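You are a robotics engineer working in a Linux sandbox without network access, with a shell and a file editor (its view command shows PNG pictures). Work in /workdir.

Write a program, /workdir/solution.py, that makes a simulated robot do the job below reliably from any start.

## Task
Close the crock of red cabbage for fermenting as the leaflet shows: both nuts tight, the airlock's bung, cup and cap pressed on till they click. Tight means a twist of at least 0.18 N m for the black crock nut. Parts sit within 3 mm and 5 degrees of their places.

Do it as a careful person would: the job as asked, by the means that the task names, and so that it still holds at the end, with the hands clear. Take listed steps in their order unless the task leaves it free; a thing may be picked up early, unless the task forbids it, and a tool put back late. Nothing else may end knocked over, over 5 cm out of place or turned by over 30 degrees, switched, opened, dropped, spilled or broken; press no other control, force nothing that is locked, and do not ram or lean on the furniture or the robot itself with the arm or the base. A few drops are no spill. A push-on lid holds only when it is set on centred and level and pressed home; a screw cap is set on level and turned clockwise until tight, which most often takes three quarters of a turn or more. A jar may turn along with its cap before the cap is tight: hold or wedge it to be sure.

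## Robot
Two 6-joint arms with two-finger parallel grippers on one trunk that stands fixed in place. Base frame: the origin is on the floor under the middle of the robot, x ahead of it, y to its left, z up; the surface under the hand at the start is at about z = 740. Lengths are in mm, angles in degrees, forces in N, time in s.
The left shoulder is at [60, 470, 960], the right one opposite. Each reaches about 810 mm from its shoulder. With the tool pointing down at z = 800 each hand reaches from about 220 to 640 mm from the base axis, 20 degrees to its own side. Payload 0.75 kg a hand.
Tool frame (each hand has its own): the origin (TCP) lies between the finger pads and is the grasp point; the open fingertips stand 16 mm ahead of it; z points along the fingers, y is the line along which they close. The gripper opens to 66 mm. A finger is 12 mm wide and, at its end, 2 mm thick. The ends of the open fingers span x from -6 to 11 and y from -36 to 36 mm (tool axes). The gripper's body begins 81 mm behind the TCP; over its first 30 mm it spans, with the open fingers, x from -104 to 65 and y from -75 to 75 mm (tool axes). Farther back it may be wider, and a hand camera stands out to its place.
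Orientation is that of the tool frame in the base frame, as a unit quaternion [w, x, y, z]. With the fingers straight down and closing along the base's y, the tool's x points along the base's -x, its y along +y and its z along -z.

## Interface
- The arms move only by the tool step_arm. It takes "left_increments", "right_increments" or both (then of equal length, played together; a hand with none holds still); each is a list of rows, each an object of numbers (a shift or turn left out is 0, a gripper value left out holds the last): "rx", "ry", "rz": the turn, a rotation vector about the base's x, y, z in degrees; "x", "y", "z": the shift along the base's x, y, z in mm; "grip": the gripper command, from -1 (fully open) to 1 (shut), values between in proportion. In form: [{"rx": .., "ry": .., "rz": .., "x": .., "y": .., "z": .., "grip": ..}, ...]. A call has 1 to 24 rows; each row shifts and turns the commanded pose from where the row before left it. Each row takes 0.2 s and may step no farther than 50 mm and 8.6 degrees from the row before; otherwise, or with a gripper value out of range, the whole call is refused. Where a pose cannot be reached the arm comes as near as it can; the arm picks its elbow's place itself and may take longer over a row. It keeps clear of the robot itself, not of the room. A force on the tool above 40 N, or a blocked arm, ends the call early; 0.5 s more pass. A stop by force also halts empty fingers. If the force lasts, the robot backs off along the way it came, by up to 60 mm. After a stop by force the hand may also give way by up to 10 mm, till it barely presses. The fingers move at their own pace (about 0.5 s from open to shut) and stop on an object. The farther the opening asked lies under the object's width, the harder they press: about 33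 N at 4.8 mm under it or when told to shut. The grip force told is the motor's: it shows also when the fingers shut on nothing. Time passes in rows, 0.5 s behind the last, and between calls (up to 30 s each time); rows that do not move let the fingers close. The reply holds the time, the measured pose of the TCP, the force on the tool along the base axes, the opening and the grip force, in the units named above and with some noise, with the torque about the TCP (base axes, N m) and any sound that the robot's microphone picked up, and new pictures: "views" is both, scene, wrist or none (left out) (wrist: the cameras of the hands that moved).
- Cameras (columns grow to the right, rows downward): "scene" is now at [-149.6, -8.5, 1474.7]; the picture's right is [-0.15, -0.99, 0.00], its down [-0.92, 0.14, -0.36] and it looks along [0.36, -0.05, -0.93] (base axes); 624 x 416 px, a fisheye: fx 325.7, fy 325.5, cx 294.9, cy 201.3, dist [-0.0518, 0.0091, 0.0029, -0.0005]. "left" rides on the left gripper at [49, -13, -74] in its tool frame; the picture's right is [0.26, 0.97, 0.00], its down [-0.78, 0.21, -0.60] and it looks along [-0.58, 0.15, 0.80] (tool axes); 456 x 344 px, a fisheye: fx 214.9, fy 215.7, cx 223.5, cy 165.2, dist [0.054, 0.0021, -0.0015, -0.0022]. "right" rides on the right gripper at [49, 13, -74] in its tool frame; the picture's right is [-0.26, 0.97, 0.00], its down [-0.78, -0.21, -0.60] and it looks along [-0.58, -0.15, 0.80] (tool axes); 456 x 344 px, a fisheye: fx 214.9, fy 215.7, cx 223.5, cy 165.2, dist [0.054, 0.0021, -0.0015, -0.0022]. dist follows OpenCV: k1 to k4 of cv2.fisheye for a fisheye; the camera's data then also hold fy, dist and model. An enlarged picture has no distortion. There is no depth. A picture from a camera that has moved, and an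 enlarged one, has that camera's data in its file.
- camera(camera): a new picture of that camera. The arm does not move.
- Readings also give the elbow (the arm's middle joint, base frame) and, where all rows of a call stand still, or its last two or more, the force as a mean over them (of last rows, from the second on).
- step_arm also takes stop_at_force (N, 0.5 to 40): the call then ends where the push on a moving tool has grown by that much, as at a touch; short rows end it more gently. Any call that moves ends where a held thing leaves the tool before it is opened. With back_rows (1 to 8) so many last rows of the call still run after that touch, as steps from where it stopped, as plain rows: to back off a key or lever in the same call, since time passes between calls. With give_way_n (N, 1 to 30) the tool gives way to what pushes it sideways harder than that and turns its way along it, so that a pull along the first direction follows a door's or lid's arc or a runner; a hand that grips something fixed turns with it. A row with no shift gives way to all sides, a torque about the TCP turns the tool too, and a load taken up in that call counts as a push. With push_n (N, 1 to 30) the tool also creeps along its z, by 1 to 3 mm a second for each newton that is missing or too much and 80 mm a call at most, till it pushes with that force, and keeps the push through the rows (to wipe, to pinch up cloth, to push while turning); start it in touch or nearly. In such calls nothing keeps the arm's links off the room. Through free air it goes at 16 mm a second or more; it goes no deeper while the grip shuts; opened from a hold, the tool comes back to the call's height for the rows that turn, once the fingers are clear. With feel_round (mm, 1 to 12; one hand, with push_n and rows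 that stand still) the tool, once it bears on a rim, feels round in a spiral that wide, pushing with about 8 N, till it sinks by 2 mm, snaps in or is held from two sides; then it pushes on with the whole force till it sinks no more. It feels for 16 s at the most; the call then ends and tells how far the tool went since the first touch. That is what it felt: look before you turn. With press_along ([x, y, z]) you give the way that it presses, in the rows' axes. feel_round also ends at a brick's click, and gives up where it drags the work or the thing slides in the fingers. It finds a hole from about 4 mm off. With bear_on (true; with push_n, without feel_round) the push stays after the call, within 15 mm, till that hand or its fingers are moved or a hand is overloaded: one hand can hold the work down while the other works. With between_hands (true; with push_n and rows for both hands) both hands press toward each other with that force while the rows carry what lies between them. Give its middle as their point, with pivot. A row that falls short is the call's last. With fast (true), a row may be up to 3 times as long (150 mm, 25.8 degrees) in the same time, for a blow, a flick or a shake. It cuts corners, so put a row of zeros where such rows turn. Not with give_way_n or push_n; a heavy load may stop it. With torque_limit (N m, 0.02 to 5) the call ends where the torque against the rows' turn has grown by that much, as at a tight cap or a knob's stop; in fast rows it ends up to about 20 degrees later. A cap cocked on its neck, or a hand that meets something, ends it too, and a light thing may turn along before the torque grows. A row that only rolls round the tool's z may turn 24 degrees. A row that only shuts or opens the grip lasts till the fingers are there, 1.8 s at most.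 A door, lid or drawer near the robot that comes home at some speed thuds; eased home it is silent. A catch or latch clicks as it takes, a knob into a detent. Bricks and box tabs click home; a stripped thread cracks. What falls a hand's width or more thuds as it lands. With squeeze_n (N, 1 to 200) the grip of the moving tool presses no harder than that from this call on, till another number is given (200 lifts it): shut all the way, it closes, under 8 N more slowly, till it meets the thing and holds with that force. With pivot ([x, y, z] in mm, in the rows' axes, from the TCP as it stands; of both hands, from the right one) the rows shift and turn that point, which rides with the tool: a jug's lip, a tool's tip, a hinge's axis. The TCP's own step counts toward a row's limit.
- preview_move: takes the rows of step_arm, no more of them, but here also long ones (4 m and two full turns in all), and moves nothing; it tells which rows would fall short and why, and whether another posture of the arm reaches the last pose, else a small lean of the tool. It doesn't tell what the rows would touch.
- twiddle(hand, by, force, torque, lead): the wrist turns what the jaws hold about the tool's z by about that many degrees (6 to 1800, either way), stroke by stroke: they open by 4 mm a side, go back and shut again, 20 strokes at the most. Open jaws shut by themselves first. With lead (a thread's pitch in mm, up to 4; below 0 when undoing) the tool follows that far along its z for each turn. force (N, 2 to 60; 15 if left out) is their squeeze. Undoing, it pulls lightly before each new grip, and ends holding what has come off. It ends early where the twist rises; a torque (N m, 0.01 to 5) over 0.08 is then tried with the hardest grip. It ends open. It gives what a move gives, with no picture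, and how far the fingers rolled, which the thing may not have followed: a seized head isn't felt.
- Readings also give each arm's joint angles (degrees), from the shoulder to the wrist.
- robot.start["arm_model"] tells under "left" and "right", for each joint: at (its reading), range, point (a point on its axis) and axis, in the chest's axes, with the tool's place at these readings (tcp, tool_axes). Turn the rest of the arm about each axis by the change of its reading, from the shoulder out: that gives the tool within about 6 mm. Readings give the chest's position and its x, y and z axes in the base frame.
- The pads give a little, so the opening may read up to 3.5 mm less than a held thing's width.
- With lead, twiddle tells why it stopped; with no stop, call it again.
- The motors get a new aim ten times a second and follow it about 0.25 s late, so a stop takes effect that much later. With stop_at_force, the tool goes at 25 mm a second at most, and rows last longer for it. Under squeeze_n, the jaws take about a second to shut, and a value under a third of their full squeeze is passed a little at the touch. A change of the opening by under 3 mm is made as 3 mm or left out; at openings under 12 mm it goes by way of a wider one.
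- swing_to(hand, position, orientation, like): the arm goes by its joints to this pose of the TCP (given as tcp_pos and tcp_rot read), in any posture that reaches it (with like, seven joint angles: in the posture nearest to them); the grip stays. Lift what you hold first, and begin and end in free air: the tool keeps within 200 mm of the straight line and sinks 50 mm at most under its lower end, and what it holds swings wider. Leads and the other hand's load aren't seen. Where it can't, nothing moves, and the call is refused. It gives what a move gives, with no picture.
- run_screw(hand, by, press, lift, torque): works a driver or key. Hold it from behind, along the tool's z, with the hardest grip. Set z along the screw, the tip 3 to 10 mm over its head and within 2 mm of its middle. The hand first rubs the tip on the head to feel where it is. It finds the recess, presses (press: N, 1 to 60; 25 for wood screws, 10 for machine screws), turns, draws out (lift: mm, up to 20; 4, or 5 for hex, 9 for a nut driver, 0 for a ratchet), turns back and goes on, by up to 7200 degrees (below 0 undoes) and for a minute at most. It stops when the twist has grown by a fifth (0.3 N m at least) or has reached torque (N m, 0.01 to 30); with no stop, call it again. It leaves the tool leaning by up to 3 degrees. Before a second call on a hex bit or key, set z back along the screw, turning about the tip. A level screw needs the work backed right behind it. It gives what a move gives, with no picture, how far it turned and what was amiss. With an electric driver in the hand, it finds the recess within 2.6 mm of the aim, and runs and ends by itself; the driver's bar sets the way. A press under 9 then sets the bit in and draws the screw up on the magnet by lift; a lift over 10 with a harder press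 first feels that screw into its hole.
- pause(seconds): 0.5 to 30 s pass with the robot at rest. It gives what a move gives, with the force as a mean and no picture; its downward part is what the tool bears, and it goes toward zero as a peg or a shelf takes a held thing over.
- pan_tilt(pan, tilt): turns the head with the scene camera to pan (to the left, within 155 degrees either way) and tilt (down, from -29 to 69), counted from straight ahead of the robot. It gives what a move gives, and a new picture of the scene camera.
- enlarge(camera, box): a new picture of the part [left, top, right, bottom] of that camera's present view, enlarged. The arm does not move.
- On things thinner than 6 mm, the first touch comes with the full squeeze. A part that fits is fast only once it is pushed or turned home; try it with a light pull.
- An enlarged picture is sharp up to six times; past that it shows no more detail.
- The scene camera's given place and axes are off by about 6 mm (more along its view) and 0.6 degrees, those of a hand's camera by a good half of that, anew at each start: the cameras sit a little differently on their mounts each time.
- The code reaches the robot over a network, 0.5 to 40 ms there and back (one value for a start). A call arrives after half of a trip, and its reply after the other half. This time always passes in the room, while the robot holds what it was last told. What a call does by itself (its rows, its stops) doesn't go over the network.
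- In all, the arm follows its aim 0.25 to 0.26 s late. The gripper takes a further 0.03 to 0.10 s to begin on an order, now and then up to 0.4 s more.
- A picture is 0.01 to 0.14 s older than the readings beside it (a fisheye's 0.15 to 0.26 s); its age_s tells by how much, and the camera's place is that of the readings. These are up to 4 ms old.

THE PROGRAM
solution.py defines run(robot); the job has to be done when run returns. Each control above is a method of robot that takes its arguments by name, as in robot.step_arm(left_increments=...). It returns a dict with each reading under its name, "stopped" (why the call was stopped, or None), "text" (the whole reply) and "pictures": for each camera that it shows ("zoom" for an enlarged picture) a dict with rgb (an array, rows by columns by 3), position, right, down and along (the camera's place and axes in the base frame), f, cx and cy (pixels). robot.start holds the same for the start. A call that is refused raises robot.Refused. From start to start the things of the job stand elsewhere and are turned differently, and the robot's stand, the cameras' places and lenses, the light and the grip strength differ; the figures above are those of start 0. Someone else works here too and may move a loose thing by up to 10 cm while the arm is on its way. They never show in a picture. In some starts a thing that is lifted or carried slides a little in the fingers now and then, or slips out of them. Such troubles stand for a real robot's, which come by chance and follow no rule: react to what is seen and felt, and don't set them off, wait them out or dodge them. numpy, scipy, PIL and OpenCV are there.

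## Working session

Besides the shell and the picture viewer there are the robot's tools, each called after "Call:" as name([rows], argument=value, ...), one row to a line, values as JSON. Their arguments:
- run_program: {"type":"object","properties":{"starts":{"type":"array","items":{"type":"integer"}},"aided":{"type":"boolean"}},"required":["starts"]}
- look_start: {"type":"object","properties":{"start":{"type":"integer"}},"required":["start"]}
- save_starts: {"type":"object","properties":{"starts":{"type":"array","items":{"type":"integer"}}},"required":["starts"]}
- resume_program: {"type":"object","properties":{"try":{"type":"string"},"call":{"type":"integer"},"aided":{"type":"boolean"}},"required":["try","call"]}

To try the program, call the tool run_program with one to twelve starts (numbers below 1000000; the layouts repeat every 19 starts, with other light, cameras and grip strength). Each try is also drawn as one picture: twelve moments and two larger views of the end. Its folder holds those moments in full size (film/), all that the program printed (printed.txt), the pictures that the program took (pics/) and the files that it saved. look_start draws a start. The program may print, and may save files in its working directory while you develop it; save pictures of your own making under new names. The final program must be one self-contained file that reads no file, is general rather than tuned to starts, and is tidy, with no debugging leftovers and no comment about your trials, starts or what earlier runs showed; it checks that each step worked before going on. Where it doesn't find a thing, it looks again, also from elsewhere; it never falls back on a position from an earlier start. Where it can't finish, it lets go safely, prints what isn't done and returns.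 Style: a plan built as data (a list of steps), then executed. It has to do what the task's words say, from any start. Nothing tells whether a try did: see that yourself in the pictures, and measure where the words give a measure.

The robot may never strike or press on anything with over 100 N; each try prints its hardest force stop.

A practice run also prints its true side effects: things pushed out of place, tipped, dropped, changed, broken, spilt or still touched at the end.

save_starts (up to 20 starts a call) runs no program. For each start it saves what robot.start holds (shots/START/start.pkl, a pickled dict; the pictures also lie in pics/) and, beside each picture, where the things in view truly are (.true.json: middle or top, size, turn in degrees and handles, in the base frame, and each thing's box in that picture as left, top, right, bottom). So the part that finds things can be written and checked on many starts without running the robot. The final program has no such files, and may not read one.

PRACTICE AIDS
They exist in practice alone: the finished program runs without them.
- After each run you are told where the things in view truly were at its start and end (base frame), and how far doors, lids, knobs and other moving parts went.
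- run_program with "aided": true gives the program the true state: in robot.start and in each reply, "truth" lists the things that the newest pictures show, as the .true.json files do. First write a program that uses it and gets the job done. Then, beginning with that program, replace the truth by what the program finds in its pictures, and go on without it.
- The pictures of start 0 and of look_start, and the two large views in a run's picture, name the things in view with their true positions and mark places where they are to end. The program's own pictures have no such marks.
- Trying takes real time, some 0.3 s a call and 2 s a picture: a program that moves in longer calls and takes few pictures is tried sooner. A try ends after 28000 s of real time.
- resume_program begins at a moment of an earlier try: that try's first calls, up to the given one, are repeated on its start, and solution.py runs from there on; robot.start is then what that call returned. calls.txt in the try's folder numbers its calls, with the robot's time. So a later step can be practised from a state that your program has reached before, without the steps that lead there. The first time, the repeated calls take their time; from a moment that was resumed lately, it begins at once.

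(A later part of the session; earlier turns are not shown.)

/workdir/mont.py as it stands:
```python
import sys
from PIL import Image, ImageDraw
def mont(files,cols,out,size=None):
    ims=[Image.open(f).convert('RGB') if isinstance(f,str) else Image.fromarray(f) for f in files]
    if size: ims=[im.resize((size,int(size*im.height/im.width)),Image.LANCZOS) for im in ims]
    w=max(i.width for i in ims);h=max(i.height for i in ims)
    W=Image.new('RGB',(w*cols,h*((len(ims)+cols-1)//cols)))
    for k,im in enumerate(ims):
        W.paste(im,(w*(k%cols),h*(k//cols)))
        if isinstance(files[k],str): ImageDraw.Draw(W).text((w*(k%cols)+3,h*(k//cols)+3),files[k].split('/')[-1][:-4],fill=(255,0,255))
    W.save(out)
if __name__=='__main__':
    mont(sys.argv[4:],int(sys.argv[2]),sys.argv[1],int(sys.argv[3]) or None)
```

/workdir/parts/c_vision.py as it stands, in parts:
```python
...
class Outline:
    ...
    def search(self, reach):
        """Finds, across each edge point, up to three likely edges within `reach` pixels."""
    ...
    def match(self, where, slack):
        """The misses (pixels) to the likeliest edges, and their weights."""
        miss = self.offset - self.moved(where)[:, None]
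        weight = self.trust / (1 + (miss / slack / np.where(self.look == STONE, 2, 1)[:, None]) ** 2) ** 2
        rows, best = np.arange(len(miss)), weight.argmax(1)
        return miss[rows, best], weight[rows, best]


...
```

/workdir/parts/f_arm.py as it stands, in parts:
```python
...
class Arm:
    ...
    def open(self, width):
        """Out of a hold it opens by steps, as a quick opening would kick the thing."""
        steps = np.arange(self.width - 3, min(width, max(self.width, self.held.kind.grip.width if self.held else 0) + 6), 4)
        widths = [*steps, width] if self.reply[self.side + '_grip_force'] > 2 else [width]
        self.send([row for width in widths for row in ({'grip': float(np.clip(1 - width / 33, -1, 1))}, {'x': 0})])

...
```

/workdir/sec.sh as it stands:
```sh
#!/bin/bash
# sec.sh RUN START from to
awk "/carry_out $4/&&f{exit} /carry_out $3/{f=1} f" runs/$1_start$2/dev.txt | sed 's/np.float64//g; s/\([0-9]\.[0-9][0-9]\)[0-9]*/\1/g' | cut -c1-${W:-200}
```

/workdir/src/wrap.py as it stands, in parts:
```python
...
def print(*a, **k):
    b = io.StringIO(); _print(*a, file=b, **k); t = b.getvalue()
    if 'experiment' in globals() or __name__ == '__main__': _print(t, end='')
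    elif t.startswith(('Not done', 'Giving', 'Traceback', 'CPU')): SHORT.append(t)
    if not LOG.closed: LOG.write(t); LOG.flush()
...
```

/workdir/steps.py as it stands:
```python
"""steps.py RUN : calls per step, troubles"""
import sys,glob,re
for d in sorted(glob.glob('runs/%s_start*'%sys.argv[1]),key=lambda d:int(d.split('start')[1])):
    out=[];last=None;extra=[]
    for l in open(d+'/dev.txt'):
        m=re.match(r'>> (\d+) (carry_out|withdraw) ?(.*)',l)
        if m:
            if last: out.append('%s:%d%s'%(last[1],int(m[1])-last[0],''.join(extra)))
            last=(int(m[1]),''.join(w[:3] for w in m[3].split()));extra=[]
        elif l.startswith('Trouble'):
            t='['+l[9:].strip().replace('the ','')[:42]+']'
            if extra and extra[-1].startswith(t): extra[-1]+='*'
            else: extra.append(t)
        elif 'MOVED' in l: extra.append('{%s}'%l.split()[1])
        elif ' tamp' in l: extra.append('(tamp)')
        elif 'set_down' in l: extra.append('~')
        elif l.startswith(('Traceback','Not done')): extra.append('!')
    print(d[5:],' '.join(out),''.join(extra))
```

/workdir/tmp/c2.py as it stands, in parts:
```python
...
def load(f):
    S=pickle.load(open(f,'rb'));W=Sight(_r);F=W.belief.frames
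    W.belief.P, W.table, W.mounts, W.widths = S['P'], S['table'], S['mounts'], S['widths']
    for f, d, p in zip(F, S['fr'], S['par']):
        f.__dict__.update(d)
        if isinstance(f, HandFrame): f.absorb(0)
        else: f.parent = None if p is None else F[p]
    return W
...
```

```bash
cd /workdir; python3 steps.py 051; W=220 ./sec.sh 051 1036 cup float | grep -v "v[0-9]* \(left\|right\|scene\)" | cut -c1-200 | head -150
```

```text
051_start1034 pre:92 wei:74 gas:54 lid:123~ lefnut:164 rignut:332{lid} lefnut:122 rignut:88 lefnut:25 bun:96(tamp) cup:88 flo:66 cap:136~ 
051_start1035 pre:80 wei:71 gas:59 lid:71 lefnut:161 rignut:216 lefnut:114 rignut:62 lefnut:30 bun:78 cup:73 flo:75 cap:80 
051_start1036 pre:74 wei:91 gas:72 lid:72 lefnut:165 rignut:328 lefnut:97 rignut:95 lefnut:29 bun:81 cup:197~[left arm was stopped: stopped in row 2 (le]{bung}{bung}{bung}{bung}{bung}{bung}{bung}{bung}{bung}{bung}{bung}{bung} flo:676[float does not sit in its place][float is not where it was][float is not found]**** !!
051_start1037 pre:80 wei:77 gas:56 lid:68 lefnut:200 rignut:265 lefnut:219 rignut:81 lefnut:25 bun:82 cup:90 flo:65 cap:104 
051_start1038 pre:179{weight}~{weight}{weight}{weight}{weight}{weight}~ wei:90 gas:63{leaflet} lid:74 lefnut:230 rignut:290 lefnut:187 rignut:106 lefnut:23 bun:102(tamp) cup:89 flo:71 cap:96 
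051_start1039 pre:98 wei:76 gas:60 lid:73 lefnut:159 rignut:272 lefnut:117 rignut:73 lefnut:27 bun:77 cup:82 flo:64 cap:93 
051_start1040 pre:84 wei:71 gas:62 lid:78 lefnut:164 rignut:250 lefnut:122 rignut:93 lefnut:26 bun:75 cup:84 flo:68 cap:88 
051_start1041 pre:75 wei:87 gas:59 lid:75 lefnut:164 rignut:312 lefnut:135 rignut:123 lefnut:26 bun:100(tamp) cup:128~ flo:93[float is not where it was] cap:109 
051_start1043 pre:77 wei:82 gas:76 lid:156{leaflet} lefnut:167 rignut:603[right nut does not go into its place] lefnut:129 rignut:144 lefnut:29 bun:81 cup:88{holder} flo:59 cap:94 
051_start1044 pre:77 wei:76 gas:61 lid:74 lefnut:316 rignut:319 lefnut:177 rignut:70 lefnut:27 bun:97(tamp) cup:76 flo:68 cap:88 
051_start1045 pre:84 wei:100 gas:52 lid:73 lefnut:190 rignut:292 lefnut:168 rignut:97 lefnut:23 bun:78 cup:81{holder} flo:71 cap:80 
051_start1046 pre:80 wei:77 gas:53 lid:71 lefnut:203 rignut:276 lefnut:162 rignut:106 lefnut:22 bun:75 cup:85 flo:66 cap:98 
>> 1171 carry_out cup
>> 1171 survey 
   vs truth: crock [-4, 3, 0] t0/0; press [-5, 3, 0] t0/0; weight [-3, 3, 0] t0/0; gasket [-4, 3, 0] t1/0; lid [-4, 3, 0] t0/0; float [-4, 4, 0] t0/0; nut [-4, 3, 0] t0/0; nut [-3, 3, 0] t0/0; bung [-
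>> 1176 pick right cup
gripped cup 36.3 27.2
   vs truth: cup [-3, 4, 1] t100/101 @[299.0, -122.0, 800.0] [770.0, 830.0]
>> 1193 set_down right
laid cup [ 363.15   -4.22  757.8  -118.53   -5.24  130.32] [(0.85), (0.89)]
>> 1208 survey 
   vs truth: crock [-3, 4, 0] t0/0; press [-5, 4, 0] t0/0; weight [-2, 3, 0] t0/0; gasket [-4, 3, 0] t1/0; lid [-4, 3, 0] t0/0; float [-4, 4, 0] t0/0; nut [-3, 3, 0] t0/0; nut [-3, 3, 0] t0/0; bung [-
>> 1213 pick left cup
gripped cup 39.6 27.3
   vs truth: cup [2, 5, 19] t85/34 @[329.0, -11.0, 786.0] [746.0, 826.0]
>> 1240 check left cup
offset [-4.58 -0.33 54.81  0.99 -0.03 -0.91]
   vs truth: bung [-4, 3, -1] t0/0 @[526.0, 68.0, 877.0] [865.0, 889.0]; cup [-5, 22, -4] t1/50 @[523.0, 48.0, 962.0] [922.0, 1003.0]
>> 1246 check left cup
offset [-1.6   0.42 35.66  0.04  0.14  0.19]
   vs truth: bung [-4, 3, -1] t0/0 @[526.0, 68.0, 877.0] [865.0, 889.0]; cup [-6, 22, -4] t0/51 @[527.0, 50.0, 943.0] [903.0, 984.0]
>> 1256 check left cup
offset [-0.61  1.07 21.53 -0.11 -0.1   0.26]
   vs truth: bung [-4, 3, -1] t0/0 @[526.0, 68.0, 877.0] [865.0, 889.0]; cup [-5, 22, -4] t0/51 @[527.0, 50.0, 929.0] [889.0, 969.0]
>> 1277 check left cup
offset [-0.24 -2.39  0.33 -0.71 -0.63  0.11]
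   vs truth: bung [-4, 3, -1] t0/0 @[526.0, 68.0, 877.0] [865.0, 889.0]; cup [-6, 22, -5] t1/53 @[528.0, 47.0, 909.0] [869.0, 949.0]
  press 1282 [ 0.11 -2.86  0.28 -0.81 -0.63  0.01] [4.5, -4.1, 2.9] 40.7
  press 1283 [ 0.01 -2.66  0.17 -0.66 -0.63  0.02] [8.5, -8.2, 5.2] 40.7
  press 1284 [-0.12 -1.17 -0.86 -0.29 -0.53  0.24] [3.6, -6.5, 7.1] 40.7
  press 1285 [-0.69  0.89 -2.15  0.22 -0.33 -0.17] [2.2, -5.1, 7.8] 40.7
  press 1286 [-1.03  1.59 -3.17  0.33 -0.43 -0.22] [3.7, -4.3, 10.4] 40.7
  press 1287 [-0.65  3.09 -6.43  0.42 -0.11 -0.09] [-1.4, 0.5, 10.7] 40.5
  press 1288 [ -0.16   5.77 -11.13   0.75   0.03  -0.22] [0.4, 0.8, 13.1] 40.2
  press 1289 [  0.47   5.1  -11.2    0.79  -0.1    0.1 ] [1.3, 1.9, 16.9] 40.2
  press 1290 [  0.73   4.45 -11.19   0.71  -0.18   0.13] [-3.1, 6.1, 17.5] 40.2
  press 1291 [  1.4    3.49 -11.46   0.47  -0.44   0.14] [-1.9, 7.4, 19.3] 40.2
  press 1292 [  1.67   2.52 -11.25   0.23  -0.56   0.09] [1.8, 4.7, 23.6] 40.2
  press 1293 [  1.75   1.69 -11.72   0.02  -0.65   0.3 ] [3.4, 3.9, 24.6] 40.2
  press 1294 [  0.61   0.97 -12.94  -0.02  -0.67   0.04] [5.5, 1.8, 24.6] 40.2
   [1295 step_arm] heard: thud
  press 1295 [ -0.82   3.05 -24.04   0.71   0.5    0.45] [0.9, 4.9, 21.0] 32.4
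  press 1296 [ -0.75   2.99 -24.14   0.61   0.39   0.4 ] [3.0, 3.3, 24.8] 32.4
  press 1297 [ -0.59   2.85 -24.13   0.54   0.31   0.43] [-0.4, 8.4, 27.2] 32.4
  press 1298 [ -0.49   2.85 -24.13   0.54   0.31   0.43] [-4.0, 9.2, 29.3] 32.4
  press 1299 [ -0.27   2.59 -24.24   0.46   0.08   0.09] [-8.0, 13.7, 31.1] 32.4
  press 1300 [ -0.1    2.66 -24.24   0.57  -0.02   0.05] [-7.7, 15.4, 35.4] 32.4
   [1301 step_arm] stopped in row 2 (left hand): the force on the tool passed its limit at 40 N (the readings are from after the stop); the commanded pose is now the measured one
Trouble: the left arm was stopped: stopped in row 2 (left hand): the force on the tool passed its limit at 40 N (the readings are from after the stop); the commanded pose is now the measured one
>> 1301 recover 
   MOVED bung [526.0, 68.0, 877.0] -> [527.0, 66.0, 938.0] between 1301 and 1302
   [1302 step_arm] heard: pop
>> 1303 survey 
   MOVED bung [527.0, 66.0, 939.0] -> [364.0, 420.0, 1068.0] between 1304 and 1305
   MOVED bung [364.0, 420.0, 1068.0] -> [274.0, 487.0, 1062.0] between 1305 and 1306
   vs truth: crock [-4, 4, 0] t0/0; press [-4, 4, 0] t0/0; weight [-2, 3, 0] t0/0; gasket [-4, 3, 0] t1/0; lid [-3, 3, 0] t0/0; float [-4, 4, 0] t0/0; nut [-4, 3, 0] t0/0; nut [-3, 4, 0] t0/0; bung [2
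   MOVED bung [273.0, 487.0, 1062.0] -> [515.0, 155.0, 997.0] between 1309 and 1310
   MOVED bung [515.0, 155.0, 997.0] -> [525.0, 68.0, 954.0] between 1310 and 1311
>> 1311 check left cup
offset [-0.72  3.11 52.27  0.33  0.11 -0.14]
   vs truth: bung [-3, 3, -78] t0/1 @[525.0, 68.0, 954.0] [941.0, 966.0]; cup [3, 345, 196] t0/85 @[518.0, -271.0, 760.0] [727.0, 793.0]
   MOVED bung [525.0, 68.0, 954.0] -> [527.0, 66.0, 937.0] between 1315 and 1316
>> 1316 check left cup
offset [ 0.41  0.9  33.36  0.35  0.24  0.07]
   vs truth: bung [-4, 5, -59] t0/1 @[526.0, 66.0, 935.0] [922.0, 947.0]; cup [5, 343, 177] t0/85 @[518.0, -271.0, 760.0] [727.0, 793.0]
>> 1324 check left cup
offset [-1.36 -0.56 22.83  0.11  0.13 -0.16]
   vs truth: bung [-2, 6, -48] t0/1 @[524.0, 65.0, 924.0] [912.0, 936.0]; cup [3, 342, 166] t0/85 @[518.0, -271.0, 760.0] [727.0, 793.0]
   MOVED bung [527.0, 65.0, 919.0] -> [527.0, 66.0, 915.0] between 1337 and 1338
   MOVED bung [525.0, 65.0, 907.0] -> [526.0, 65.0, 903.0] between 1342 and 1343
>> 1347 check left cup
offset [-0.83  0.59 -6.35  0.37  0.43 -0.07]
   vs truth: bung [-3, 5, -19] t0/0 @[525.0, 66.0, 895.0] [883.0, 907.0]; cup [4, 343, 137] t1/85 @[518.0, -271.0, 760.0] [727.0, 793.0]
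   MOVED bung [525.0, 66.0, 895.0] -> [525.0, 66.0, 890.0] between 1351 and 1352
  press 1352 [ -0.41   1.12 -11.03   0.63   0.49  -0.22] [0.1, 0.7, 2.2] 32.2
   MOVED bung [525.0, 66.0, 890.0] -> [526.0, 68.0, 887.0] between 1352 and 1353
  press 1353 [  0.19   2.23 -14.56   0.73   0.52   0.03] [4.1, 1.8, 10.5] 32.2
  press 1354 [  0.13   2.27 -14.57   0.8    0.6   -0.  ] [-2.5, 5.8, 10.6] 32.2
  press 1355 [  0.16   2.38 -14.68   0.81   0.53  -0.15] [-6.0, 6.9, 10.9] 32.2
   MOVED bung [526.0, 68.0, 887.0] -> [525.0, 68.0, 883.0] between 1355 and 1356
  press 1356 [ -0.3    3.   -18.51   0.93   0.44  -0.2 ] [-0.4, 3.7, 9.9] 32.2
  press 1357 [ -0.11   2.79 -19.6    0.9    0.32  -0.07] [-5.2, 8.4, 13.5] 32.2
  press 1358 [ -0.17   2.74 -20.12   0.83   0.39  -0.1 ] [-8.6, 10.3, 15.6] 32.2
  press 1359 [  0.21   2.76 -20.62   0.85   0.42  -0.03] [-5.7, 9.9, 18.8] 32.2
   MOVED bung [525.0, 68.0, 881.0] -> [525.0, 68.0, 877.0] between 1359 and 1360
   [1360 step_arm] heard: snap
  press 1360 [ -0.12   2.77 -24.38   0.83   0.54  -0.16] [-9.8, 12.5, 18.9] 32.2
  press 1361 [ -0.03   2.79 -24.38   0.86   0.58  -0.09] [-9.0, 13.9, 21.3] 32.2
  press 1362 [  0.16   2.46 -24.48   0.51   0.57  -0.1 ] [-9.4, 15.5, 27.1] 32.2
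laid cup [  -1.17    0.91  -38.88   -6.35    3.11 -179.65] [(0.53), (0.68)]
```

```bash
cd /workdir && W=220 ./sec.sh 051 1036 cup float | sed -n 1,62p | cut -c1-200; ls runs/051_start1036 | grep "^v1[12]" | tr '\n' ' '
```

```text
>> 1171 carry_out cup
>> 1171 survey 
   v1175 scene lea:0.88(4.3,0.0) CRO:0.73(2.4,0.0) cap:0.85(1.5,0.0) flo:0.73(0.5,0.1) cup:0.62(3.2,0.1) hol:0.82(0.6,0.0)
   v1176 scene CRO:0.78(0.5,0.1) cro:0.55(0.6,0.1) pre:0.00 wei:0.00 gas:0.89(3.7,0.1) lid:0.80(0.3,0.0) rig:0.77(0.7,0.1) lef:0.82(1.9,0.0) bun:0.87(1.9,0.6)
   vs truth: crock [-4, 3, 0] t0/0; press [-5, 3, 0] t0/0; weight [-3, 3, 0] t0/0; gasket [-4, 3, 0] t1/0; lid [-4, 3, 0] t0/0; float [-4, 4, 0] t0/0; nut [-4, 3, 0] t0/0; nut [-3, 3, 0] t0/0; bung [-
>> 1176 pick right cup
   v1182 right cup:0.88(1.7,0.5)
   v1185 right cup:0.87(0.7,0.2)
   v1190 right cup:0.86(0.8,0.2)
gripped cup 36.3 27.2
   v1193 right cup:0.72(1.1,0.8)
   vs truth: cup [-3, 4, 1] t100/101 @[299.0, -122.0, 800.0] [770.0, 830.0]
>> 1193 set_down right
   v1206 right cup:0.86(0.4,0.7)
laid cup [ 363.15   -4.22  757.8  -118.53   -5.24  130.32] [(0.85), (0.89)]
   v1208 right cup:0.90(0.6,0.1)
>> 1208 survey 
   v1212 scene lea:0.88(4.2,0.0) CRO:0.72(2.3,0.0) cap:0.85(1.5,0.0) flo:0.73(0.7,0.1) cup:0.74(2.8,0.1) hol:0.68(0.7,0.1)
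   v1213 scene CRO:0.78(0.5,0.1) cro:0.55(0.6,0.1) pre:0.00 wei:0.00 gas:0.89(3.6,0.1) lid:0.80(0.2,0.0) rig:0.78(0.6,0.1) lef:0.81(2.1,0.0) bun:0.88(1.4,0.3)
   vs truth: crock [-3, 4, 0] t0/0; press [-5, 4, 0] t0/0; weight [-2, 3, 0] t0/0; gasket [-4, 3, 0] t1/0; lid [-4, 3, 0] t0/0; float [-4, 4, 0] t0/0; nut [-3, 3, 0] t0/0; nut [-3, 3, 0] t0/0; bung [-
>> 1213 pick left cup
   v1218 left cup:0.89(1.3,0.1)
   v1221 left cup:0.87(0.3,0.1)
   v1229 left cup:0.85(0.2,0.1)
gripped cup 39.6 27.3
   v1237 left cup:0.19
   vs truth: cup [2, 5, 19] t85/34 @[329.0, -11.0, 786.0] [746.0, 826.0]
>> 1240 check left cup
offset [-4.58 -0.33 54.81  0.99 -0.03 -0.91]
   v1241 scene cup:0.23 CRO:0.77(0.1,0.1) bun:0.88(0.7,0.2)
   v1242 left cup:0.30
   v1243 left CRO:0.54(0.6,0.3)
   v1244 left bun:0.90(1.2,0.5)
   vs truth: bung [-4, 3, -1] t0/0 @[526.0, 68.0, 877.0] [865.0, 889.0]; cup [-5, 22, -4] t1/50 @[523.0, 48.0, 962.0] [922.0, 1003.0]
>> 1246 check left cup
offset [-1.6   0.42 35.66  0.04  0.14  0.19]
   v1247 scene cup:0.21 CRO:0.78(0.3,0.1) bun:0.86(0.4,0.1)
   v1248 left cup:0.23
   v1249 left CRO:0.56(0.7,0.1)
   v1250 left bun:0.90(0.2,0.2)
   vs truth: bung [-4, 3, -1] t0/0 @[526.0, 68.0, 877.0] [865.0, 889.0]; cup [-6, 22, -4] t0/51 @[527.0, 50.0, 943.0] [903.0, 984.0]
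>> 1256 check left cup
offset [-0.61  1.07 21.53 -0.11 -0.1   0.26]
   v1257 scene cup:0.23 CRO:0.75(0.4,0.1) bun:0.83(0.4,0.1)
   v1258 left cup:0.16
   v1259 left CRO:0.56(0.6,0.1)
   v1260 left bun:0.85(0.2,0.1)
   vs truth: bung [-4, 3, -1] t0/0 @[526.0, 68.0, 877.0] [865.0, 889.0]; cup [-5, 22, -4] t0/51 @[527.0, 50.0, 929.0] [889.0, 969.0]
>> 1277 check left cup
offset [-0.24 -2.39  0.33 -0.71 -0.63  0.11]
   v1278 scene cup:0.23 CRO:0.75(0.4,0.1) bun:0.76(0.3,0.1)
   v1279 left cup:0.23
   v1280 left CRO:0.63(0.2,0.1)
   v1281 left bun:0.87(0.2,0.0)
   vs truth: bung [-4, 3, -1] t0/0 @[526.0, 68.0, 877.0] [865.0, 889.0]; cup [-6, 22, -5] t1/53 @[528.0, 47.0, 909.0] [869.0, 949.0]
  press 1282 [ 0.11 -2.86  0.28 -0.81 -0.63  0.01] [4.5, -4.1, 2.9] 40.7
  press 1283 [ 0.01 -2.66  0.17 -0.66 -0.63  0.02] [8.5, -8.2, 5.2] 40.7
  press 1284 [-0.12 -1.17 -0.86 -0.29 -0.53  0.24] [3.6, -6.5, 7.1] 40.7
  press 1285 [-0.69  0.89 -2.15  0.22 -0.33 -0.17] [2.2, -5.1, 7.8] 40.7
  press 1286 [-1.03  1.59 -3.17  0.33 -0.43 -0.22] [3.7, -4.3, 10.4] 40.7
  press 1287 [-0.65  3.09 -6.43  0.42 -0.11 -0.09] [-1.4, 0.5, 10.7] 40.5
  press 1288 [ -0.16   5.77 -11.13   0.75   0.03  -0.22] [0.4, 0.8, 13.1] 40.2
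v1101_left.jpg v1104_left.jpg v1110_left.jpg v1116_scene.jpg v1117_left.jpg v1118_left.jpg v1120_scene.jpg v1121_left.jpg v1122_left.jpg v1129_scene.jpg v1130_left.jpg v1131_left.jpg v1132_left.jpg v1149_scene.jpg v1150_left.jpg v1151_left.jpg v1152_left.jpg v1169_left.jpg v1171_left.jpg v1175_scene.jpg v1176_scene.jpg v1182_right.jpg v1185_right.jpg v1190_right.jpg v1193_right.jpg v1206_right.jpg v1208_right.jpg v1212_scene.jpg v1213_scene.jpg v1218_left.jpg v1221_left.jpg v1229_left.jpg v1237_left.jpg v1241_scene.jpg v1242_left.jpg v1243_left.jpg v1244_left.jpg v1247_scene.jpg v1248_left.jpg v1249_left.jpg v1250_left.jpg v1257_scene.jpg v1258_left.jpg v1259_left.jpg v1260_left.jpg v1278_scene.jpg v1279_left.jpg v1280_left.jpg v1281_left.jpg 
```

```bash
cd /workdir && d=runs/051_start1036; python3 mont.py tmp/m.png 3 480 $d/v1221_left.jpg $d/v1229_left.jpg $d/v1237_left.jpg $d/v1241_scene.jpg $d/v1242_left.jpg $d/v1279_left.jpg; python3 - <<'E'
import pickle
L=pickle.load(open('/workdir/runs/051_start1036/log.pkl','rb'))
for n,name,k,r in L:
    if 1222<=n<=1241:
        T=[t for t in r.get('truth') or [] if t['name'].endswith('cup')]
        print(n,name,[(t['centre'],t['tilt'],t['yaw']) for t in T],r.get('left_tcp_pos'),r.get('left_gripper_width'),r.get('left_force'),r.get('heard'))
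E
```

```text
1222 step_arm [([337.0, -8.0, 760.0], 85, -66.0)] [331.3, 0.9, 792.3] 55.2 [-0.8, 2.2, 2.2] None
1223 step_arm [([337.0, -8.0, 760.0], 85, -66.0)] [331.5, 0.4, 791.9] 55.2 [1.3, -3.1, 1.8] None
1224 step_arm [([337.0, -8.0, 760.0], 85, -66.0)] [331.7, -0.2, 788.5] 55.2 [0.0, -3.1, 2.3] None
1225 step_arm [([337.0, -8.0, 760.0], 85, -66.0)] [331.9, 0.6, 781.4] 55.2 [0.3, -2.3, 3.8] None
1226 step_arm [([337.0, -8.0, 760.0], 85, -66.0)] [332.1, 2.8, 774.3] 55.2 [-1.8, 2.9, 2.7] None
1227 step_arm [([337.0, -8.0, 760.0], 85, -66.0)] [332.4, 1.3, 771.7] 55.2 [0.0, 0.3, 3.3] None
1228 step_arm [([337.0, -8.0, 760.0], 85, -66.0)] [332.7, 1.4, 770.8] 55.2 [-1.2, 1.2, 2.4] None
1229 enlarge [([337.0, -8.0, 760.0], 85, -66.0)] None None None None
1230 step_arm [([337.0, -8.0, 760.0], 85, -66.0)] [334.2, 1.7, 770.1] 55.2 [-1.8, 4.2, 2.9] None
1231 step_arm [([337.0, -8.0, 760.0], 85, -66.0)] [334.4, 1.6, 769.2] 55.2 [-2.1, 3.6, 2.5] None
1232 step_arm [([337.0, -8.0, 760.0], 85, -66.0)] [334.3, 1.5, 769.1] 55.2 [-0.9, 5.9, 3.5] None
1233 step_arm [([337.0, -8.0, 760.0], 85, -66.0)] [333.9, 1.2, 769.1] 55.2 [-1.4, 5.1, 2.8] None
1234 step_arm [([337.0, -8.0, 760.0], 85, -66.0)] [333.5, 0.9, 769.1] 55.2 [-1.7, 6.0, 2.8] None
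1235 step_arm [([336.0, -8.0, 760.0], 85, -68.0)] [332.7, 0.5, 768.8] 39.6 [-0.8, 2.4, 3.1] None
1236 step_arm [([329.0, -11.0, 786.0], 34, -15.0)] [332.1, -2.0, 812.4] 40.7 [2.7, -10.0, -5.6] None
1237 enlarge [([329.0, -11.0, 786.0], 34, -15.0)] None None None None
1238 swing_to [([329.0, -11.0, 786.0], 34, -15.0)] [331.9, -2.2, 813.1] 40.7 [2.7, -9.2, -5.0] None
1239 step_arm [([373.0, 9.0, 934.0], 15, 19.0)] [381.2, 24.8, 957.2] 40.7 [-7.7, 10.2, -2.8] None
1240 step_arm [([523.0, 48.0, 963.0], 50, 76.0)] [522.0, 76.2, 970.6] 40.7 [2.0, -0.9, 3.5] None
1241 enlarge [([523.0, 48.0, 963.0], 50, 76.0)] None None None None
```

View /workdir/tmp/m.png

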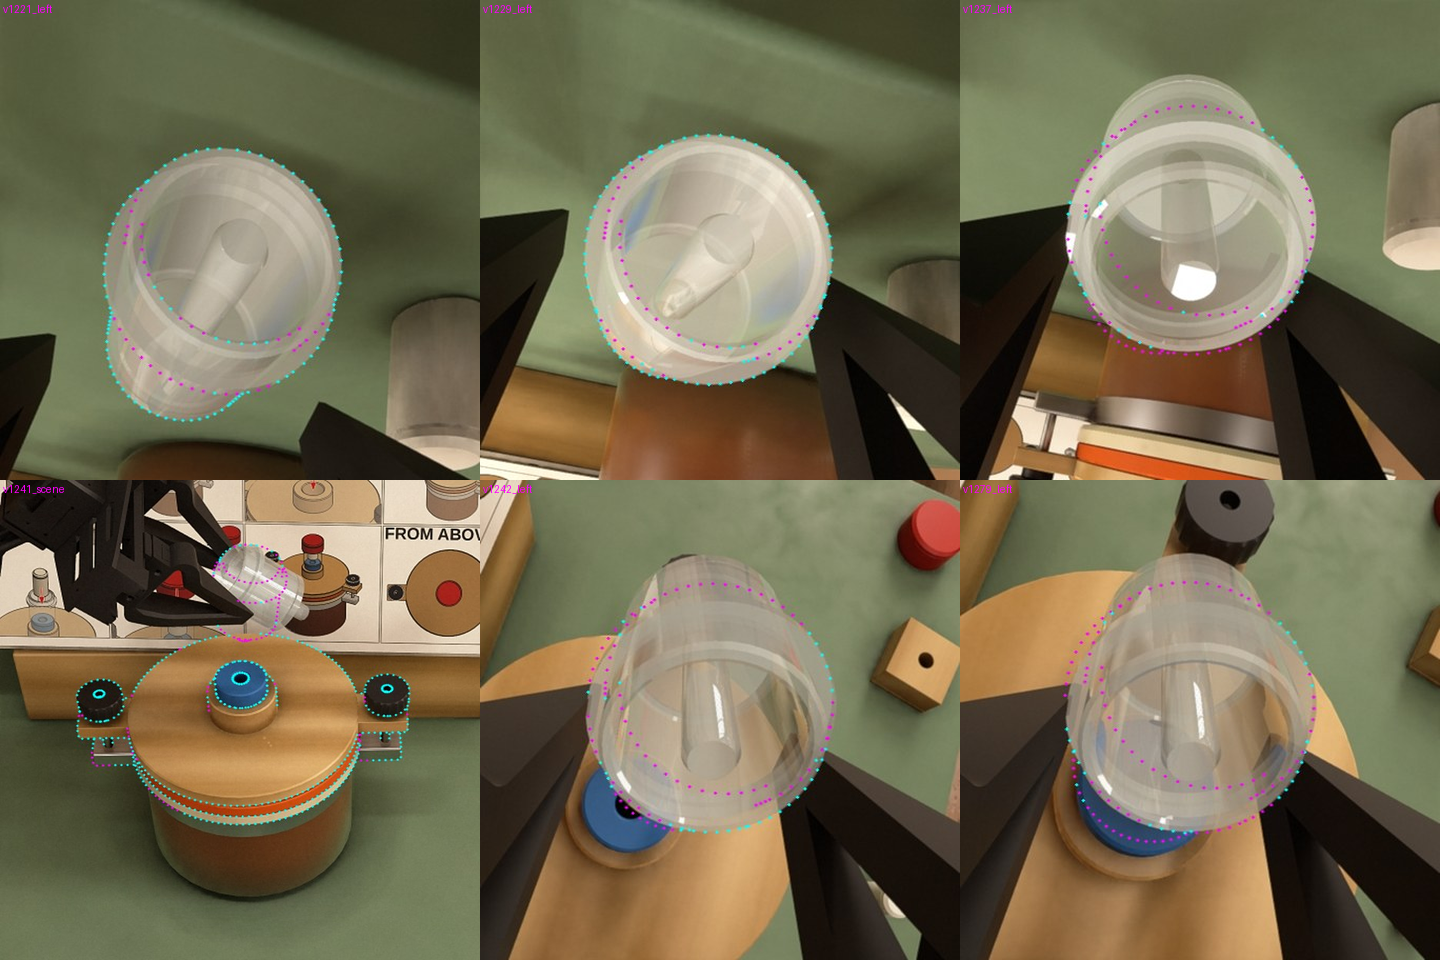

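```bash
cd /workdir && cat > tmp/q1.py <<'E'
import glob,re,collections,numpy as np,sys
Q=collections.defaultdict(list);P=collections.defaultdict(list)
for d in sorted(sum([glob.glob('runs/%s_*'%r) for r in sys.argv[1:]],[])):
    L=open(d+'/dev.txt').read().split('\n')
    for i,l in enumerate(L):
        m=re.match(r'>> (\d+) check (left|right) (.*)',l)
        if m:
            nm=m[3];k=nm[:3];blk=[]
            for x in L[i+1:i+9]:
                if x.startswith('>>'): break
                blk.append(x)
            b='\n'.join(blk)
            h=re.search(r'v\d+ %s %s:([\d.]+)'%(m[2],k),b);s=re.search(r'v\d+ scene %s:([\d.]+)'%k,b)
            if h: Q[nm.split()[-1]].append((max(float(h[1]),float(s[1]) if s else 0),float(h[1]),d[5:].replace('_start',':'),int(m[1])))
        m=re.match(r'gripped (.*?) ([\d.]+) ',l)
        if m:
            h=re.search(r'v(\d+) \w+ %s:([\d.]+)'%m[1][:3],'\n'.join(L[i+1:i+3]))
            if h: P[m[1].split()[-1]].append((float(h[2]),float(m[2]),d[5:].replace('_start',':'),int(h[1])))
for k,v in Q.items():
    v.sort();print('check',k,len(v),np.percentile([x[0] for x in v],[5,25,50]).round(2),v[:7])
for k,v in P.items():
    v.sort();print('pick',k,len(v),np.percentile([x[0] for x in v],[5,25,50]).round(2),v[:6])
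E
python3 tmp/q1.py 041 042 043 044 046 047 050 051
```

```text
check press 192 [0.72 0.86 0.91] [(0.56, 0.56, '047:1007', 134), (0.6, 0.6, '041:1007', 142), (0.63, 0.63, '047:1012', 218), (0.65, 0.65, '047:1003', 141), (0.66, 0.66, '041:1000', 283), (0.68, 0.65, '051:1039', 159), (0.68, 0.68, '041:1019', 287)]
check weight 188 [0.51 0.61 0.66] [(0.44, 0.44, '051:1039', 234), (0.46, 0.46, '041:13', 217), (0.46, 0.46, '051:1039', 223), (0.47, 0.47, '047:1021', 209), (0.47, 0.47, '051:1040', 216), (0.47, 0.47, '051:1043', 221), (0.48, 0.48, '047:1020', 201)]
check gasket 176 [0.79 0.83 0.85] [(0.75, 0.64, '041:13', 273), (0.75, 0.75, '051:1044', 254), (0.76, 0.72, '051:1044', 260), (0.77, 0.66, '051:1044', 273), (0.77, 0.77, '041:1019', 395), (0.78, 0.64, '047:1020', 257), (0.78, 0.77, '051:1036', 275)]
check lid 272 [0.48 0.57 0.71] [(0.37, 0.35, '041:13', 321), (0.41, 0.41, '041:1007', 336), (0.43, 0.39, '041:1008', 301), (0.44, 0.38, '041:13', 315), (0.44, 0.4, '041:1007', 328), (0.45, 0.45, '050:1029', 445), (0.46, 0.46, '041:18', 338)]
check nut 548 [0.45 0.59 0.66] [(0.27, 0.27, '041:1000', 619), (0.3, 0.3, '041:1012', 731), (0.35, 0.35, '041:1012', 744), (0.36, 0.36, '041:1000', 587), (0.38, 0.38, '041:1003', 739), (0.39, 0.39, '041:1000', 624), (0.39, 0.39, '041:1012', 735)]
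check bung 98 [0.67 0.71 0.76] [(0.63, 0.63, '041:1012', 1335), (0.64, 0.53, '047:1025', 1142), (0.65, 0.65, '041:1012', 1315), (0.66, 0.66, '041:1018', 1276), (0.66, 0.66, '051:1041', 1160), (0.67, 0.67, '047:1003', 1195), (0.68, 0.68, '041:1018', 1291)]
check cup 200 [0.21 0.58 0.67] [(0.15, 0.15, '050:1030', 1901), (0.15, 0.15, '050:1030', 1931), (0.17, 0.17, '050:1030', 1810), (0.18, 0.14, '050:1030', 1881), (0.19, 0.19, '050:1030', 1828), (0.19, 0.19, '050:1030', 1916), (0.19, 0.19, '051:1036', 1324)]
check float 156 [0.36 0.47 0.57] [(0.25, 0.25, '041:1019', 1625), (0.27, 0.27, '041:1000', 1726), (0.3, 0.3, '047:1004', 1353), (0.32, 0.32, '041:1000', 1731), (0.32, 0.32, '047:1007', 1279), (0.32, 0.32, '047:1024', 1384), (0.34, 0.34, '051:1037', 1339)]
check cap 197 [0.67 0.7  0.74] [(0.6, 0.6, '047:1004', 1471), (0.63, 0.63, '041:1003', 2059), (0.64, 0.64, '047:1004', 1446), (0.64, 0.64, '047:1020', 1292), (0.65, 0.65, '050:1033', 1927), (0.65, 0.65, '051:1034', 1487), (0.66, 0.66, '047:1018', 1434)]
pick press 54 [0.8  0.82 0.86] [(0.79, 16.6, '051:1037', 92), (0.79, 16.7, '047:1026', 88), (0.8, 16.6, '047:1012', 170), (0.8, 16.6, '050:1030', 93), (0.8, 16.6, '050:1033', 119), (0.81, 16.5, '047:1007', 88)]
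pick weight 54 [0.63 0.76 0.8 ] [(0.46, 53.0, '051:1044', 167), (0.5, 52.8, '041:18', 183), (0.57, 52.8, '051:1041', 172), (0.66, 52.5, '050:1033', 226), (0.66, 52.8, '047:1003', 172), (0.66, 53.1, '041:1008', 169)]
pick gasket 51 [0.64 0.69 0.73] [(0.57, 9.7, '051:1038', 367), (0.61, 9.2, '041:1000', 420), (0.62, 8.8, '047:1022', 263), (0.65, 9.9, '041:1013', 254), (0.66, 8.7, '051:1041', 255), (0.66, 8.9, '051:1046', 249)]
pick lid 52 [0.37 0.49 0.66] [(0.33, 45.5, '050:1029', 431), (0.35, 45.5, '050:1029', 394), (0.35, 45.5, '051:1039', 326), (0.38, 45.4, '047:1007', 304), (0.41, 45.4, '041:1007', 320), (0.42, 45.4, '047:1020', 291)]
pick nut 97 [0.58 0.68 0.75] [(0.27, 28.2, '050:1033', 895), (0.29, 28.1, '050:1033', 860), (0.45, 28.3, '051:1037', 373), (0.57, 28.6, '041:13', 543), (0.57, 28.9, '047:1021', 377), (0.58, 28.8, '050:1028', 854)]
pick cup 50 [0.55 0.72 0.77] [(0.19, 39.6, '051:1036', 1237), (0.51, 39.8, '050:1027', 1666), (0.53, 39.5, '047:1003', 1319), (0.57, 37.6, '050:1027', 1590), (0.57, 39.5, '050:1032', 1574), (0.57, 39.6, '041:1003', 1859)]
pick float 43 [0.43 0.53 0.63] [(0.32, 20.6, '051:1045', 1329), (0.39, 20.6, '050:1031', 1762), (0.43, 20.9, '047:1021', 1192), (0.44, 20.7, '041:1016', 1172), (0.46, 20.7, '050:1030', 2063), (0.47, 20.9, '047:1003', 1405)]
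pick cap 44 [0.46 0.64 0.72] [(0.45, 44.8, '050:1032', 1771), (0.45, 45.0, '047:1004', 1424), (0.46, 44.8, '050:1032', 1805), (0.47, 45.0, '047:1013', 1319), (0.5, 45.2, '050:1027', 1878), (0.51, 45.2, '041:1000', 1792)]
```

```bash
cd /workdir && W=220 ./sec.sh 050 1030 cup float | grep -v "CRO\|bun:" | cut -c1-170 | head -90
```

```text
>> 1683 carry_out cup
>> 1683 survey 
   vs truth: crock [1, 3, 0] t0/0; press [2, 2, 0] t0/0; weight [2, 3, 0] t1/0; gasket [2, 2, 0] t0/0; lid [2, 2, 0] t0/0; float [2, 1, 0] t0/0; nut [2, 2, 0] t0/0; nut [
>> 1688 pick left cup
   v1693 left cup:0.85(2.8,3.3)
   v1696 left cup:0.76(0.3,0.9)
   v1703 left cup:0.60(0.5,0.4)
gripped cup 39.6 30.3
SLIP cup at 32 from [418. -85. 808.] now [([416.0, -87.0, 777.0], 0)]
   vs truth: cup [2, 2, 31] t1/0 @[416.0, -87.0, 777.0] [746.0, 808.0]
Trouble: injected slip
>> 1706 recover 
   MOVED holder [416.0, -87.0, 750.0] -> [417.0, -92.0, 750.0] between 1706 and 1707
>> 1709 survey 
   vs truth: crock [1, 2, 0] t0/0; press [2, 2, 0] t0/0; weight [2, 3, 0] t1/0; gasket [2, 2, 0] t0/0; lid [2, 2, 0] t0/0; float [2, 0, 0] t0/0; nut [2, 2, 0] t0/0; nut [
>> 1719 check left cup
offset [-0.45 -2.24 52.31  0.13 -0.04  0.18]
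   v1721 left cup:0.25
   vs truth: bung [2, 2, -1] t1/1 @[563.0, 78.0, 877.0] [865.0, 890.0]; cup [8, -2, 27] t0/20 @[556.0, 80.0, 928.0] [891.0, 965.0]
>> 1724 check left cup
offset [ 1.94 -3.37 43.02 -0.95 -1.15 -0.18]
   v1726 left cup:0.20
   vs truth: bung [2, 2, -1] t1/1 @[563.0, 78.0, 877.0] [865.0, 889.0]; cup [9, -2, 27] t2/22 @[557.0, 80.0, 919.0] [881.0, 956.0]
>> 1740 check left cup
offset [ 2.   -1.58 33.23 -0.75 -1.36  0.08]
   v1742 left cup:0.15
   vs truth: bung [2, 2, -1] t1/1 @[563.0, 78.0, 877.0] [865.0, 889.0]; cup [11, -5, 26] t1/29 @[555.0, 84.0, 910.0] [872.0, 949.0]
>> 1752 check left cup
offset [ 0.09 -0.29 33.34 -0.87 -0.94 -0.17]
   v1754 left cup:0.15
   vs truth: bung [2, 2, -1] t1/0 @[563.0, 78.0, 877.0] [865.0, 889.0]; cup [10, -4, 26] t1/28 @[554.0, 85.0, 910.0] [872.0, 949.0]
  next aim [-1.    0.25]
>> 1759 check left cup
offset [ 2.45  2.01 58.93 -0.05  0.03  0.18]
   v1761 left cup:0.24
   vs truth: bung [2, 2, -1] t0/0 @[563.0, 78.0, 877.0] [865.0, 889.0]; cup [11, -5, 26] t1/28 @[556.0, 87.0, 936.0] [898.0, 975.0]
>> 1764 check left cup
offset [ 3.46  0.38 38.42 -0.53 -1.17  0.21]
   v1766 left cup:0.23
   vs truth: bung [2, 2, -1] t0/0 @[563.0, 78.0, 877.0] [865.0, 889.0]; cup [11, -4, 27] t1/27 @[557.0, 85.0, 915.0] [877.0, 953.0]
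>> 1772 check left cup
offset [ 1.53 -1.13 32.93 -0.71 -0.64  0.08]
   v1774 left cup:0.16
   vs truth: bung [2, 2, -1] t0/0 @[563.0, 78.0, 877.0] [865.0, 889.0]; cup [11, -4, 26] t1/28 @[555.0, 84.0, 910.0] [872.0, 949.0]
>> 1787 check left cup
offset [ 1.11  0.53 33.27 -0.42 -0.63 -0.06]
   v1789 left cup:0.17
   vs truth: bung [2, 2, -1] t0/0 @[563.0, 78.0, 877.0] [865.0, 889.0]; cup [10, -4, 26] t1/27 @[555.0, 85.0, 910.0] [872.0, 949.0]
  next aim [-1.   -0.75]
>> 1794 check left cup
offset [-1.38  1.84 56.91  0.08  0.1   0.07]
   v1796 left cup:0.22
   vs truth: bung [2, 2, -1] t0/0 @[563.0, 78.0, 877.0] [865.0, 889.0]; cup [10, -4, 26] t0/28 @[553.0, 86.0, 934.0] [896.0, 973.0]
>> 1799 check left cup
offset [ 1.47 -1.39 40.7  -0.67 -0.75  0.07]
   v1801 left cup:0.21
   vs truth: bung [2, 2, -1] t0/0 @[563.0, 78.0, 877.0] [865.0, 889.0]; cup [11, -4, 26] t1/27 @[555.0, 83.0, 918.0] [879.0, 956.0]
>> 1810 check left cup
offset [ 1.06 -0.27 32.84 -0.7  -0.76 -0.28]
   v1812 left cup:0.17
   vs truth: bung [2, 2, -1] t0/0 @[563.0, 78.0, 877.0] [865.0, 889.0]; cup [11, -5, 26] t1/29 @[554.0, 85.0, 910.0] [871.0, 949.0]
>> 1821 check left cup
offset [-0.22  0.2  33.2  -0.52 -0.92 -0.4 ]
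   v1823 left cup:0.15
   vs truth: bung [2, 2, -1] t0/0 @[563.0, 78.0, 877.0] [865.0, 889.0]; cup [10, -4, 26] t1/27 @[554.0, 85.0, 910.0] [872.0, 949.0]
  next aim [-1.5  -0.75]
>> 1828 check left cup
offset [ 1.07  1.54 61.2  -0.39 -0.19  0.33]
   v1830 left cup:0.19
   vs truth: bung [2, 2, -1] t0/0 @[563.0, 78.0, 877.0] [865.0, 889.0]; cup [11, -4, 25] t1/28 @[555.0, 86.0, 939.0] [900.0, 977.0]
>> 1833 check left cup
offset [ 2.09 -0.23 41.47 -0.29 -0.9   0.1 ]
   v1835 left cup:0.22
   vs truth: bung [2, 2, -1] t0/0 @[563.0, 78.0, 877.0] [865.0, 889.0]; cup [10, -4, 26] t1/27 @[556.0, 84.0, 919.0] [880.0, 957.0]
>> 1843 check left cup
offset [ 1.59 -1.03 32.43 -0.74 -0.84  0.  ]
   v1845 left cup:0.21
   vs truth: bung [2, 2, -1] t0/0 @[563.0, 78.0, 877.0] [865.0, 889.0]; cup [12, -4, 26] t1/29 @[554.0, 84.0, 910.0] [871.0, 949.0]
>> 1858 check left cup
offset [ 0.93 -0.37 32.57 -0.48 -1.09 -0.28]
   v1860 left cup:0.16
   vs truth: bung [2, 2, -1] t0/0 @[563.0, 78.0, 877.0] [865.0, 889.0]; cup [11, -5, 26] t1/28 @[554.0, 85.0, 910.0] [872.0, 949.0]
  next aim [-1.5  -0.75]
>> 1865 check left cup
offset [-0.37  1.87 58.3  -0.09  0.1  -0.15]
   v1867 left cup:0.23
   vs truth: bung [2, 2, -1] t0/0 @[563.0, 78.0, 877.0] [865.0, 889.0]; cup [11, -5, 24] t0/29 @[553.0, 87.0, 937.0] [898.0, 976.0]
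>> 1870 check left cup
offset [ 2.02  0.06 42.4  -0.45 -0.97  0.32]
   v1872 left cup:0.22
```

```bash
cd /workdir && cat > tmp/q2.py <<'E'
import glob,re,sys
for d in sorted(sum([glob.glob('runs/%s_*'%r) for r in sys.argv[1:]],[])):
    t=open(d+'/dev.txt').read()
    if 'carry_out cup' not in t: continue
    t=t.split('carry_out cup')[1].split('carry_out float')[0]
    out=[]
    for l in t.split('\n'):
        m=re.match(r'gripped cup ([\d.]+)',l)
        if m: out.append('| w'+m[1])
        m=re.search(r'vs truth: (bung.*; )?cup \[(.*?)\] t(\d+)/(\d+) @',l)
        if m and len(out)<16: out.append('%s/%s'%(m[3],m[4]))
        if 'set_down' in l: out.append('~')
    print(d[5:].replace('_start',':'),' '.join(out[:16]))
E
python3 tmp/q2.py 041 047 050 051
```

```text
041:1000 | w38.8 2/1 1/1 0/0 0/1 1/2
041:1003 | w42.6 84/85 ~ | w39.6 85/85 0/1 0/0 1/1 1/1
041:1004 | w36.7 84/84 0/0 0/1 1/1 2/2
041:1007 | w40.9 85/85 1/1 2/2 3/3 4/3
041:1008 | w38.0 85/84 1/1 1/1 1/1 2/1
041:1012 | w36.4 95/95 1/1 1/0 1/1 1/2
041:1016 | w36.7 88/87 0/0 1/1 1/1 2/2
041:1018 | w39.1 0/0 0/1 1/1 0/1 1/0
041:1019 | w39.2 1/1 1/1 1/1 1/1 2/1
041:13 | w38.6 1/0 1/1 1/1 1/1 0/0
041:18 | w36.8 86/85 1/0 1/1 1/1 1/1
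047:1003 | w42.6 84/85 ~ | w39.5 85/85 0/0 1/1 1/1 1/1
047:1004 | w36.4 85/85 1/1 1/1 1/1 2/2
047:1007 | w40.9 85/84 1/1 1/1 1/1 2/2
047:1012 | w36.4 96/96 1/2 1/1 1/1 2/1
047:1013 | w39.3 0/1 0/0 0/0 0/1 1/1
047:1018 | w39.1 1/1 0/0 0/0 0/0 1/1
047:1020 | w38.4 0/0 0/1 1/1 0/1 0/0
047:1021 | w39.1 4/4 2/2 0/2 2/2 2/2
047:1022 | w42.2 84/85 ~ | w39.6 85/85 1/1 1/1 1/1 1/1
047:1024 | w38.6 1/1 1/1 1/1 1/1 1/1
047:1025 | w40.0 84/83 1/1 2/2 2/3 3/2
047:1026 | w40.5 85/84 0/0 0/0 1/1 2/1
050:1027 | w37.6 82/82 | w36.9 180/180 ~ | w39.8 84/84 0/1 1/1 0/1 1/1
050:1029 | w36.4 84/84 | w36.4 84/85 ~ | w39.8 84/85 0/0 0/0 1/1 1/1
050:1030 | w39.6 1/0 0/20 2/22 1/29 1/28 1/28 1/27 1/28 1/27 0/28 1/27 1/29 1/27 1/28 1/27
050:1031 | w37.0 95/97 | w36.8 96/96 1/0 2/2 2/2 2/3 2/2 2/3 2/2 4/4 2/2 3/3 3/3 3/2
050:1032 | w40.2 1/0 | w39.5 1/1 1/1 1/1 1/1 1/1
050:1033 | w39.3 0/0 | w39.4 2/2 1/1 2/2 1/1 2/0
051:1034 | w36.8 95/95 1/1 0/0 1/1 1/1
051:1035 | w36.7 85/85 0/1 0/1 1/1 1/1
051:1036 | w36.3 100/101 ~ | w39.6 85/34 1/50 0/51 0/51 1/53 0/85 0/85 0/85 1/85
051:1037 | w39.5 0/0 0/0 1/0 1/1 0/0
051:1038 | w39.2 1/0 1/1 0/0 0/0 1/1
051:1039 | w38.7 1/1 0/0 0/1 1/1 1/1
051:1040 | w38.7 4/4 1/1 0/1 0/0 1/1
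051:1041 | w42.3 84/85 ~ | w40.0 85/85 1/1 1/1 1/1 1/1
051:1043 | w38.7 1/1 0/0 1/1 1/1 2/0
051:1044 | w37.0 86/85 0/0 0/0 0/0 1/1
051:1045 | w40.6 84/84 0/1 1/1 1/1 2/1
051:1046 | w37.3 85/85 0/0 1/1 1/1 2/2
```

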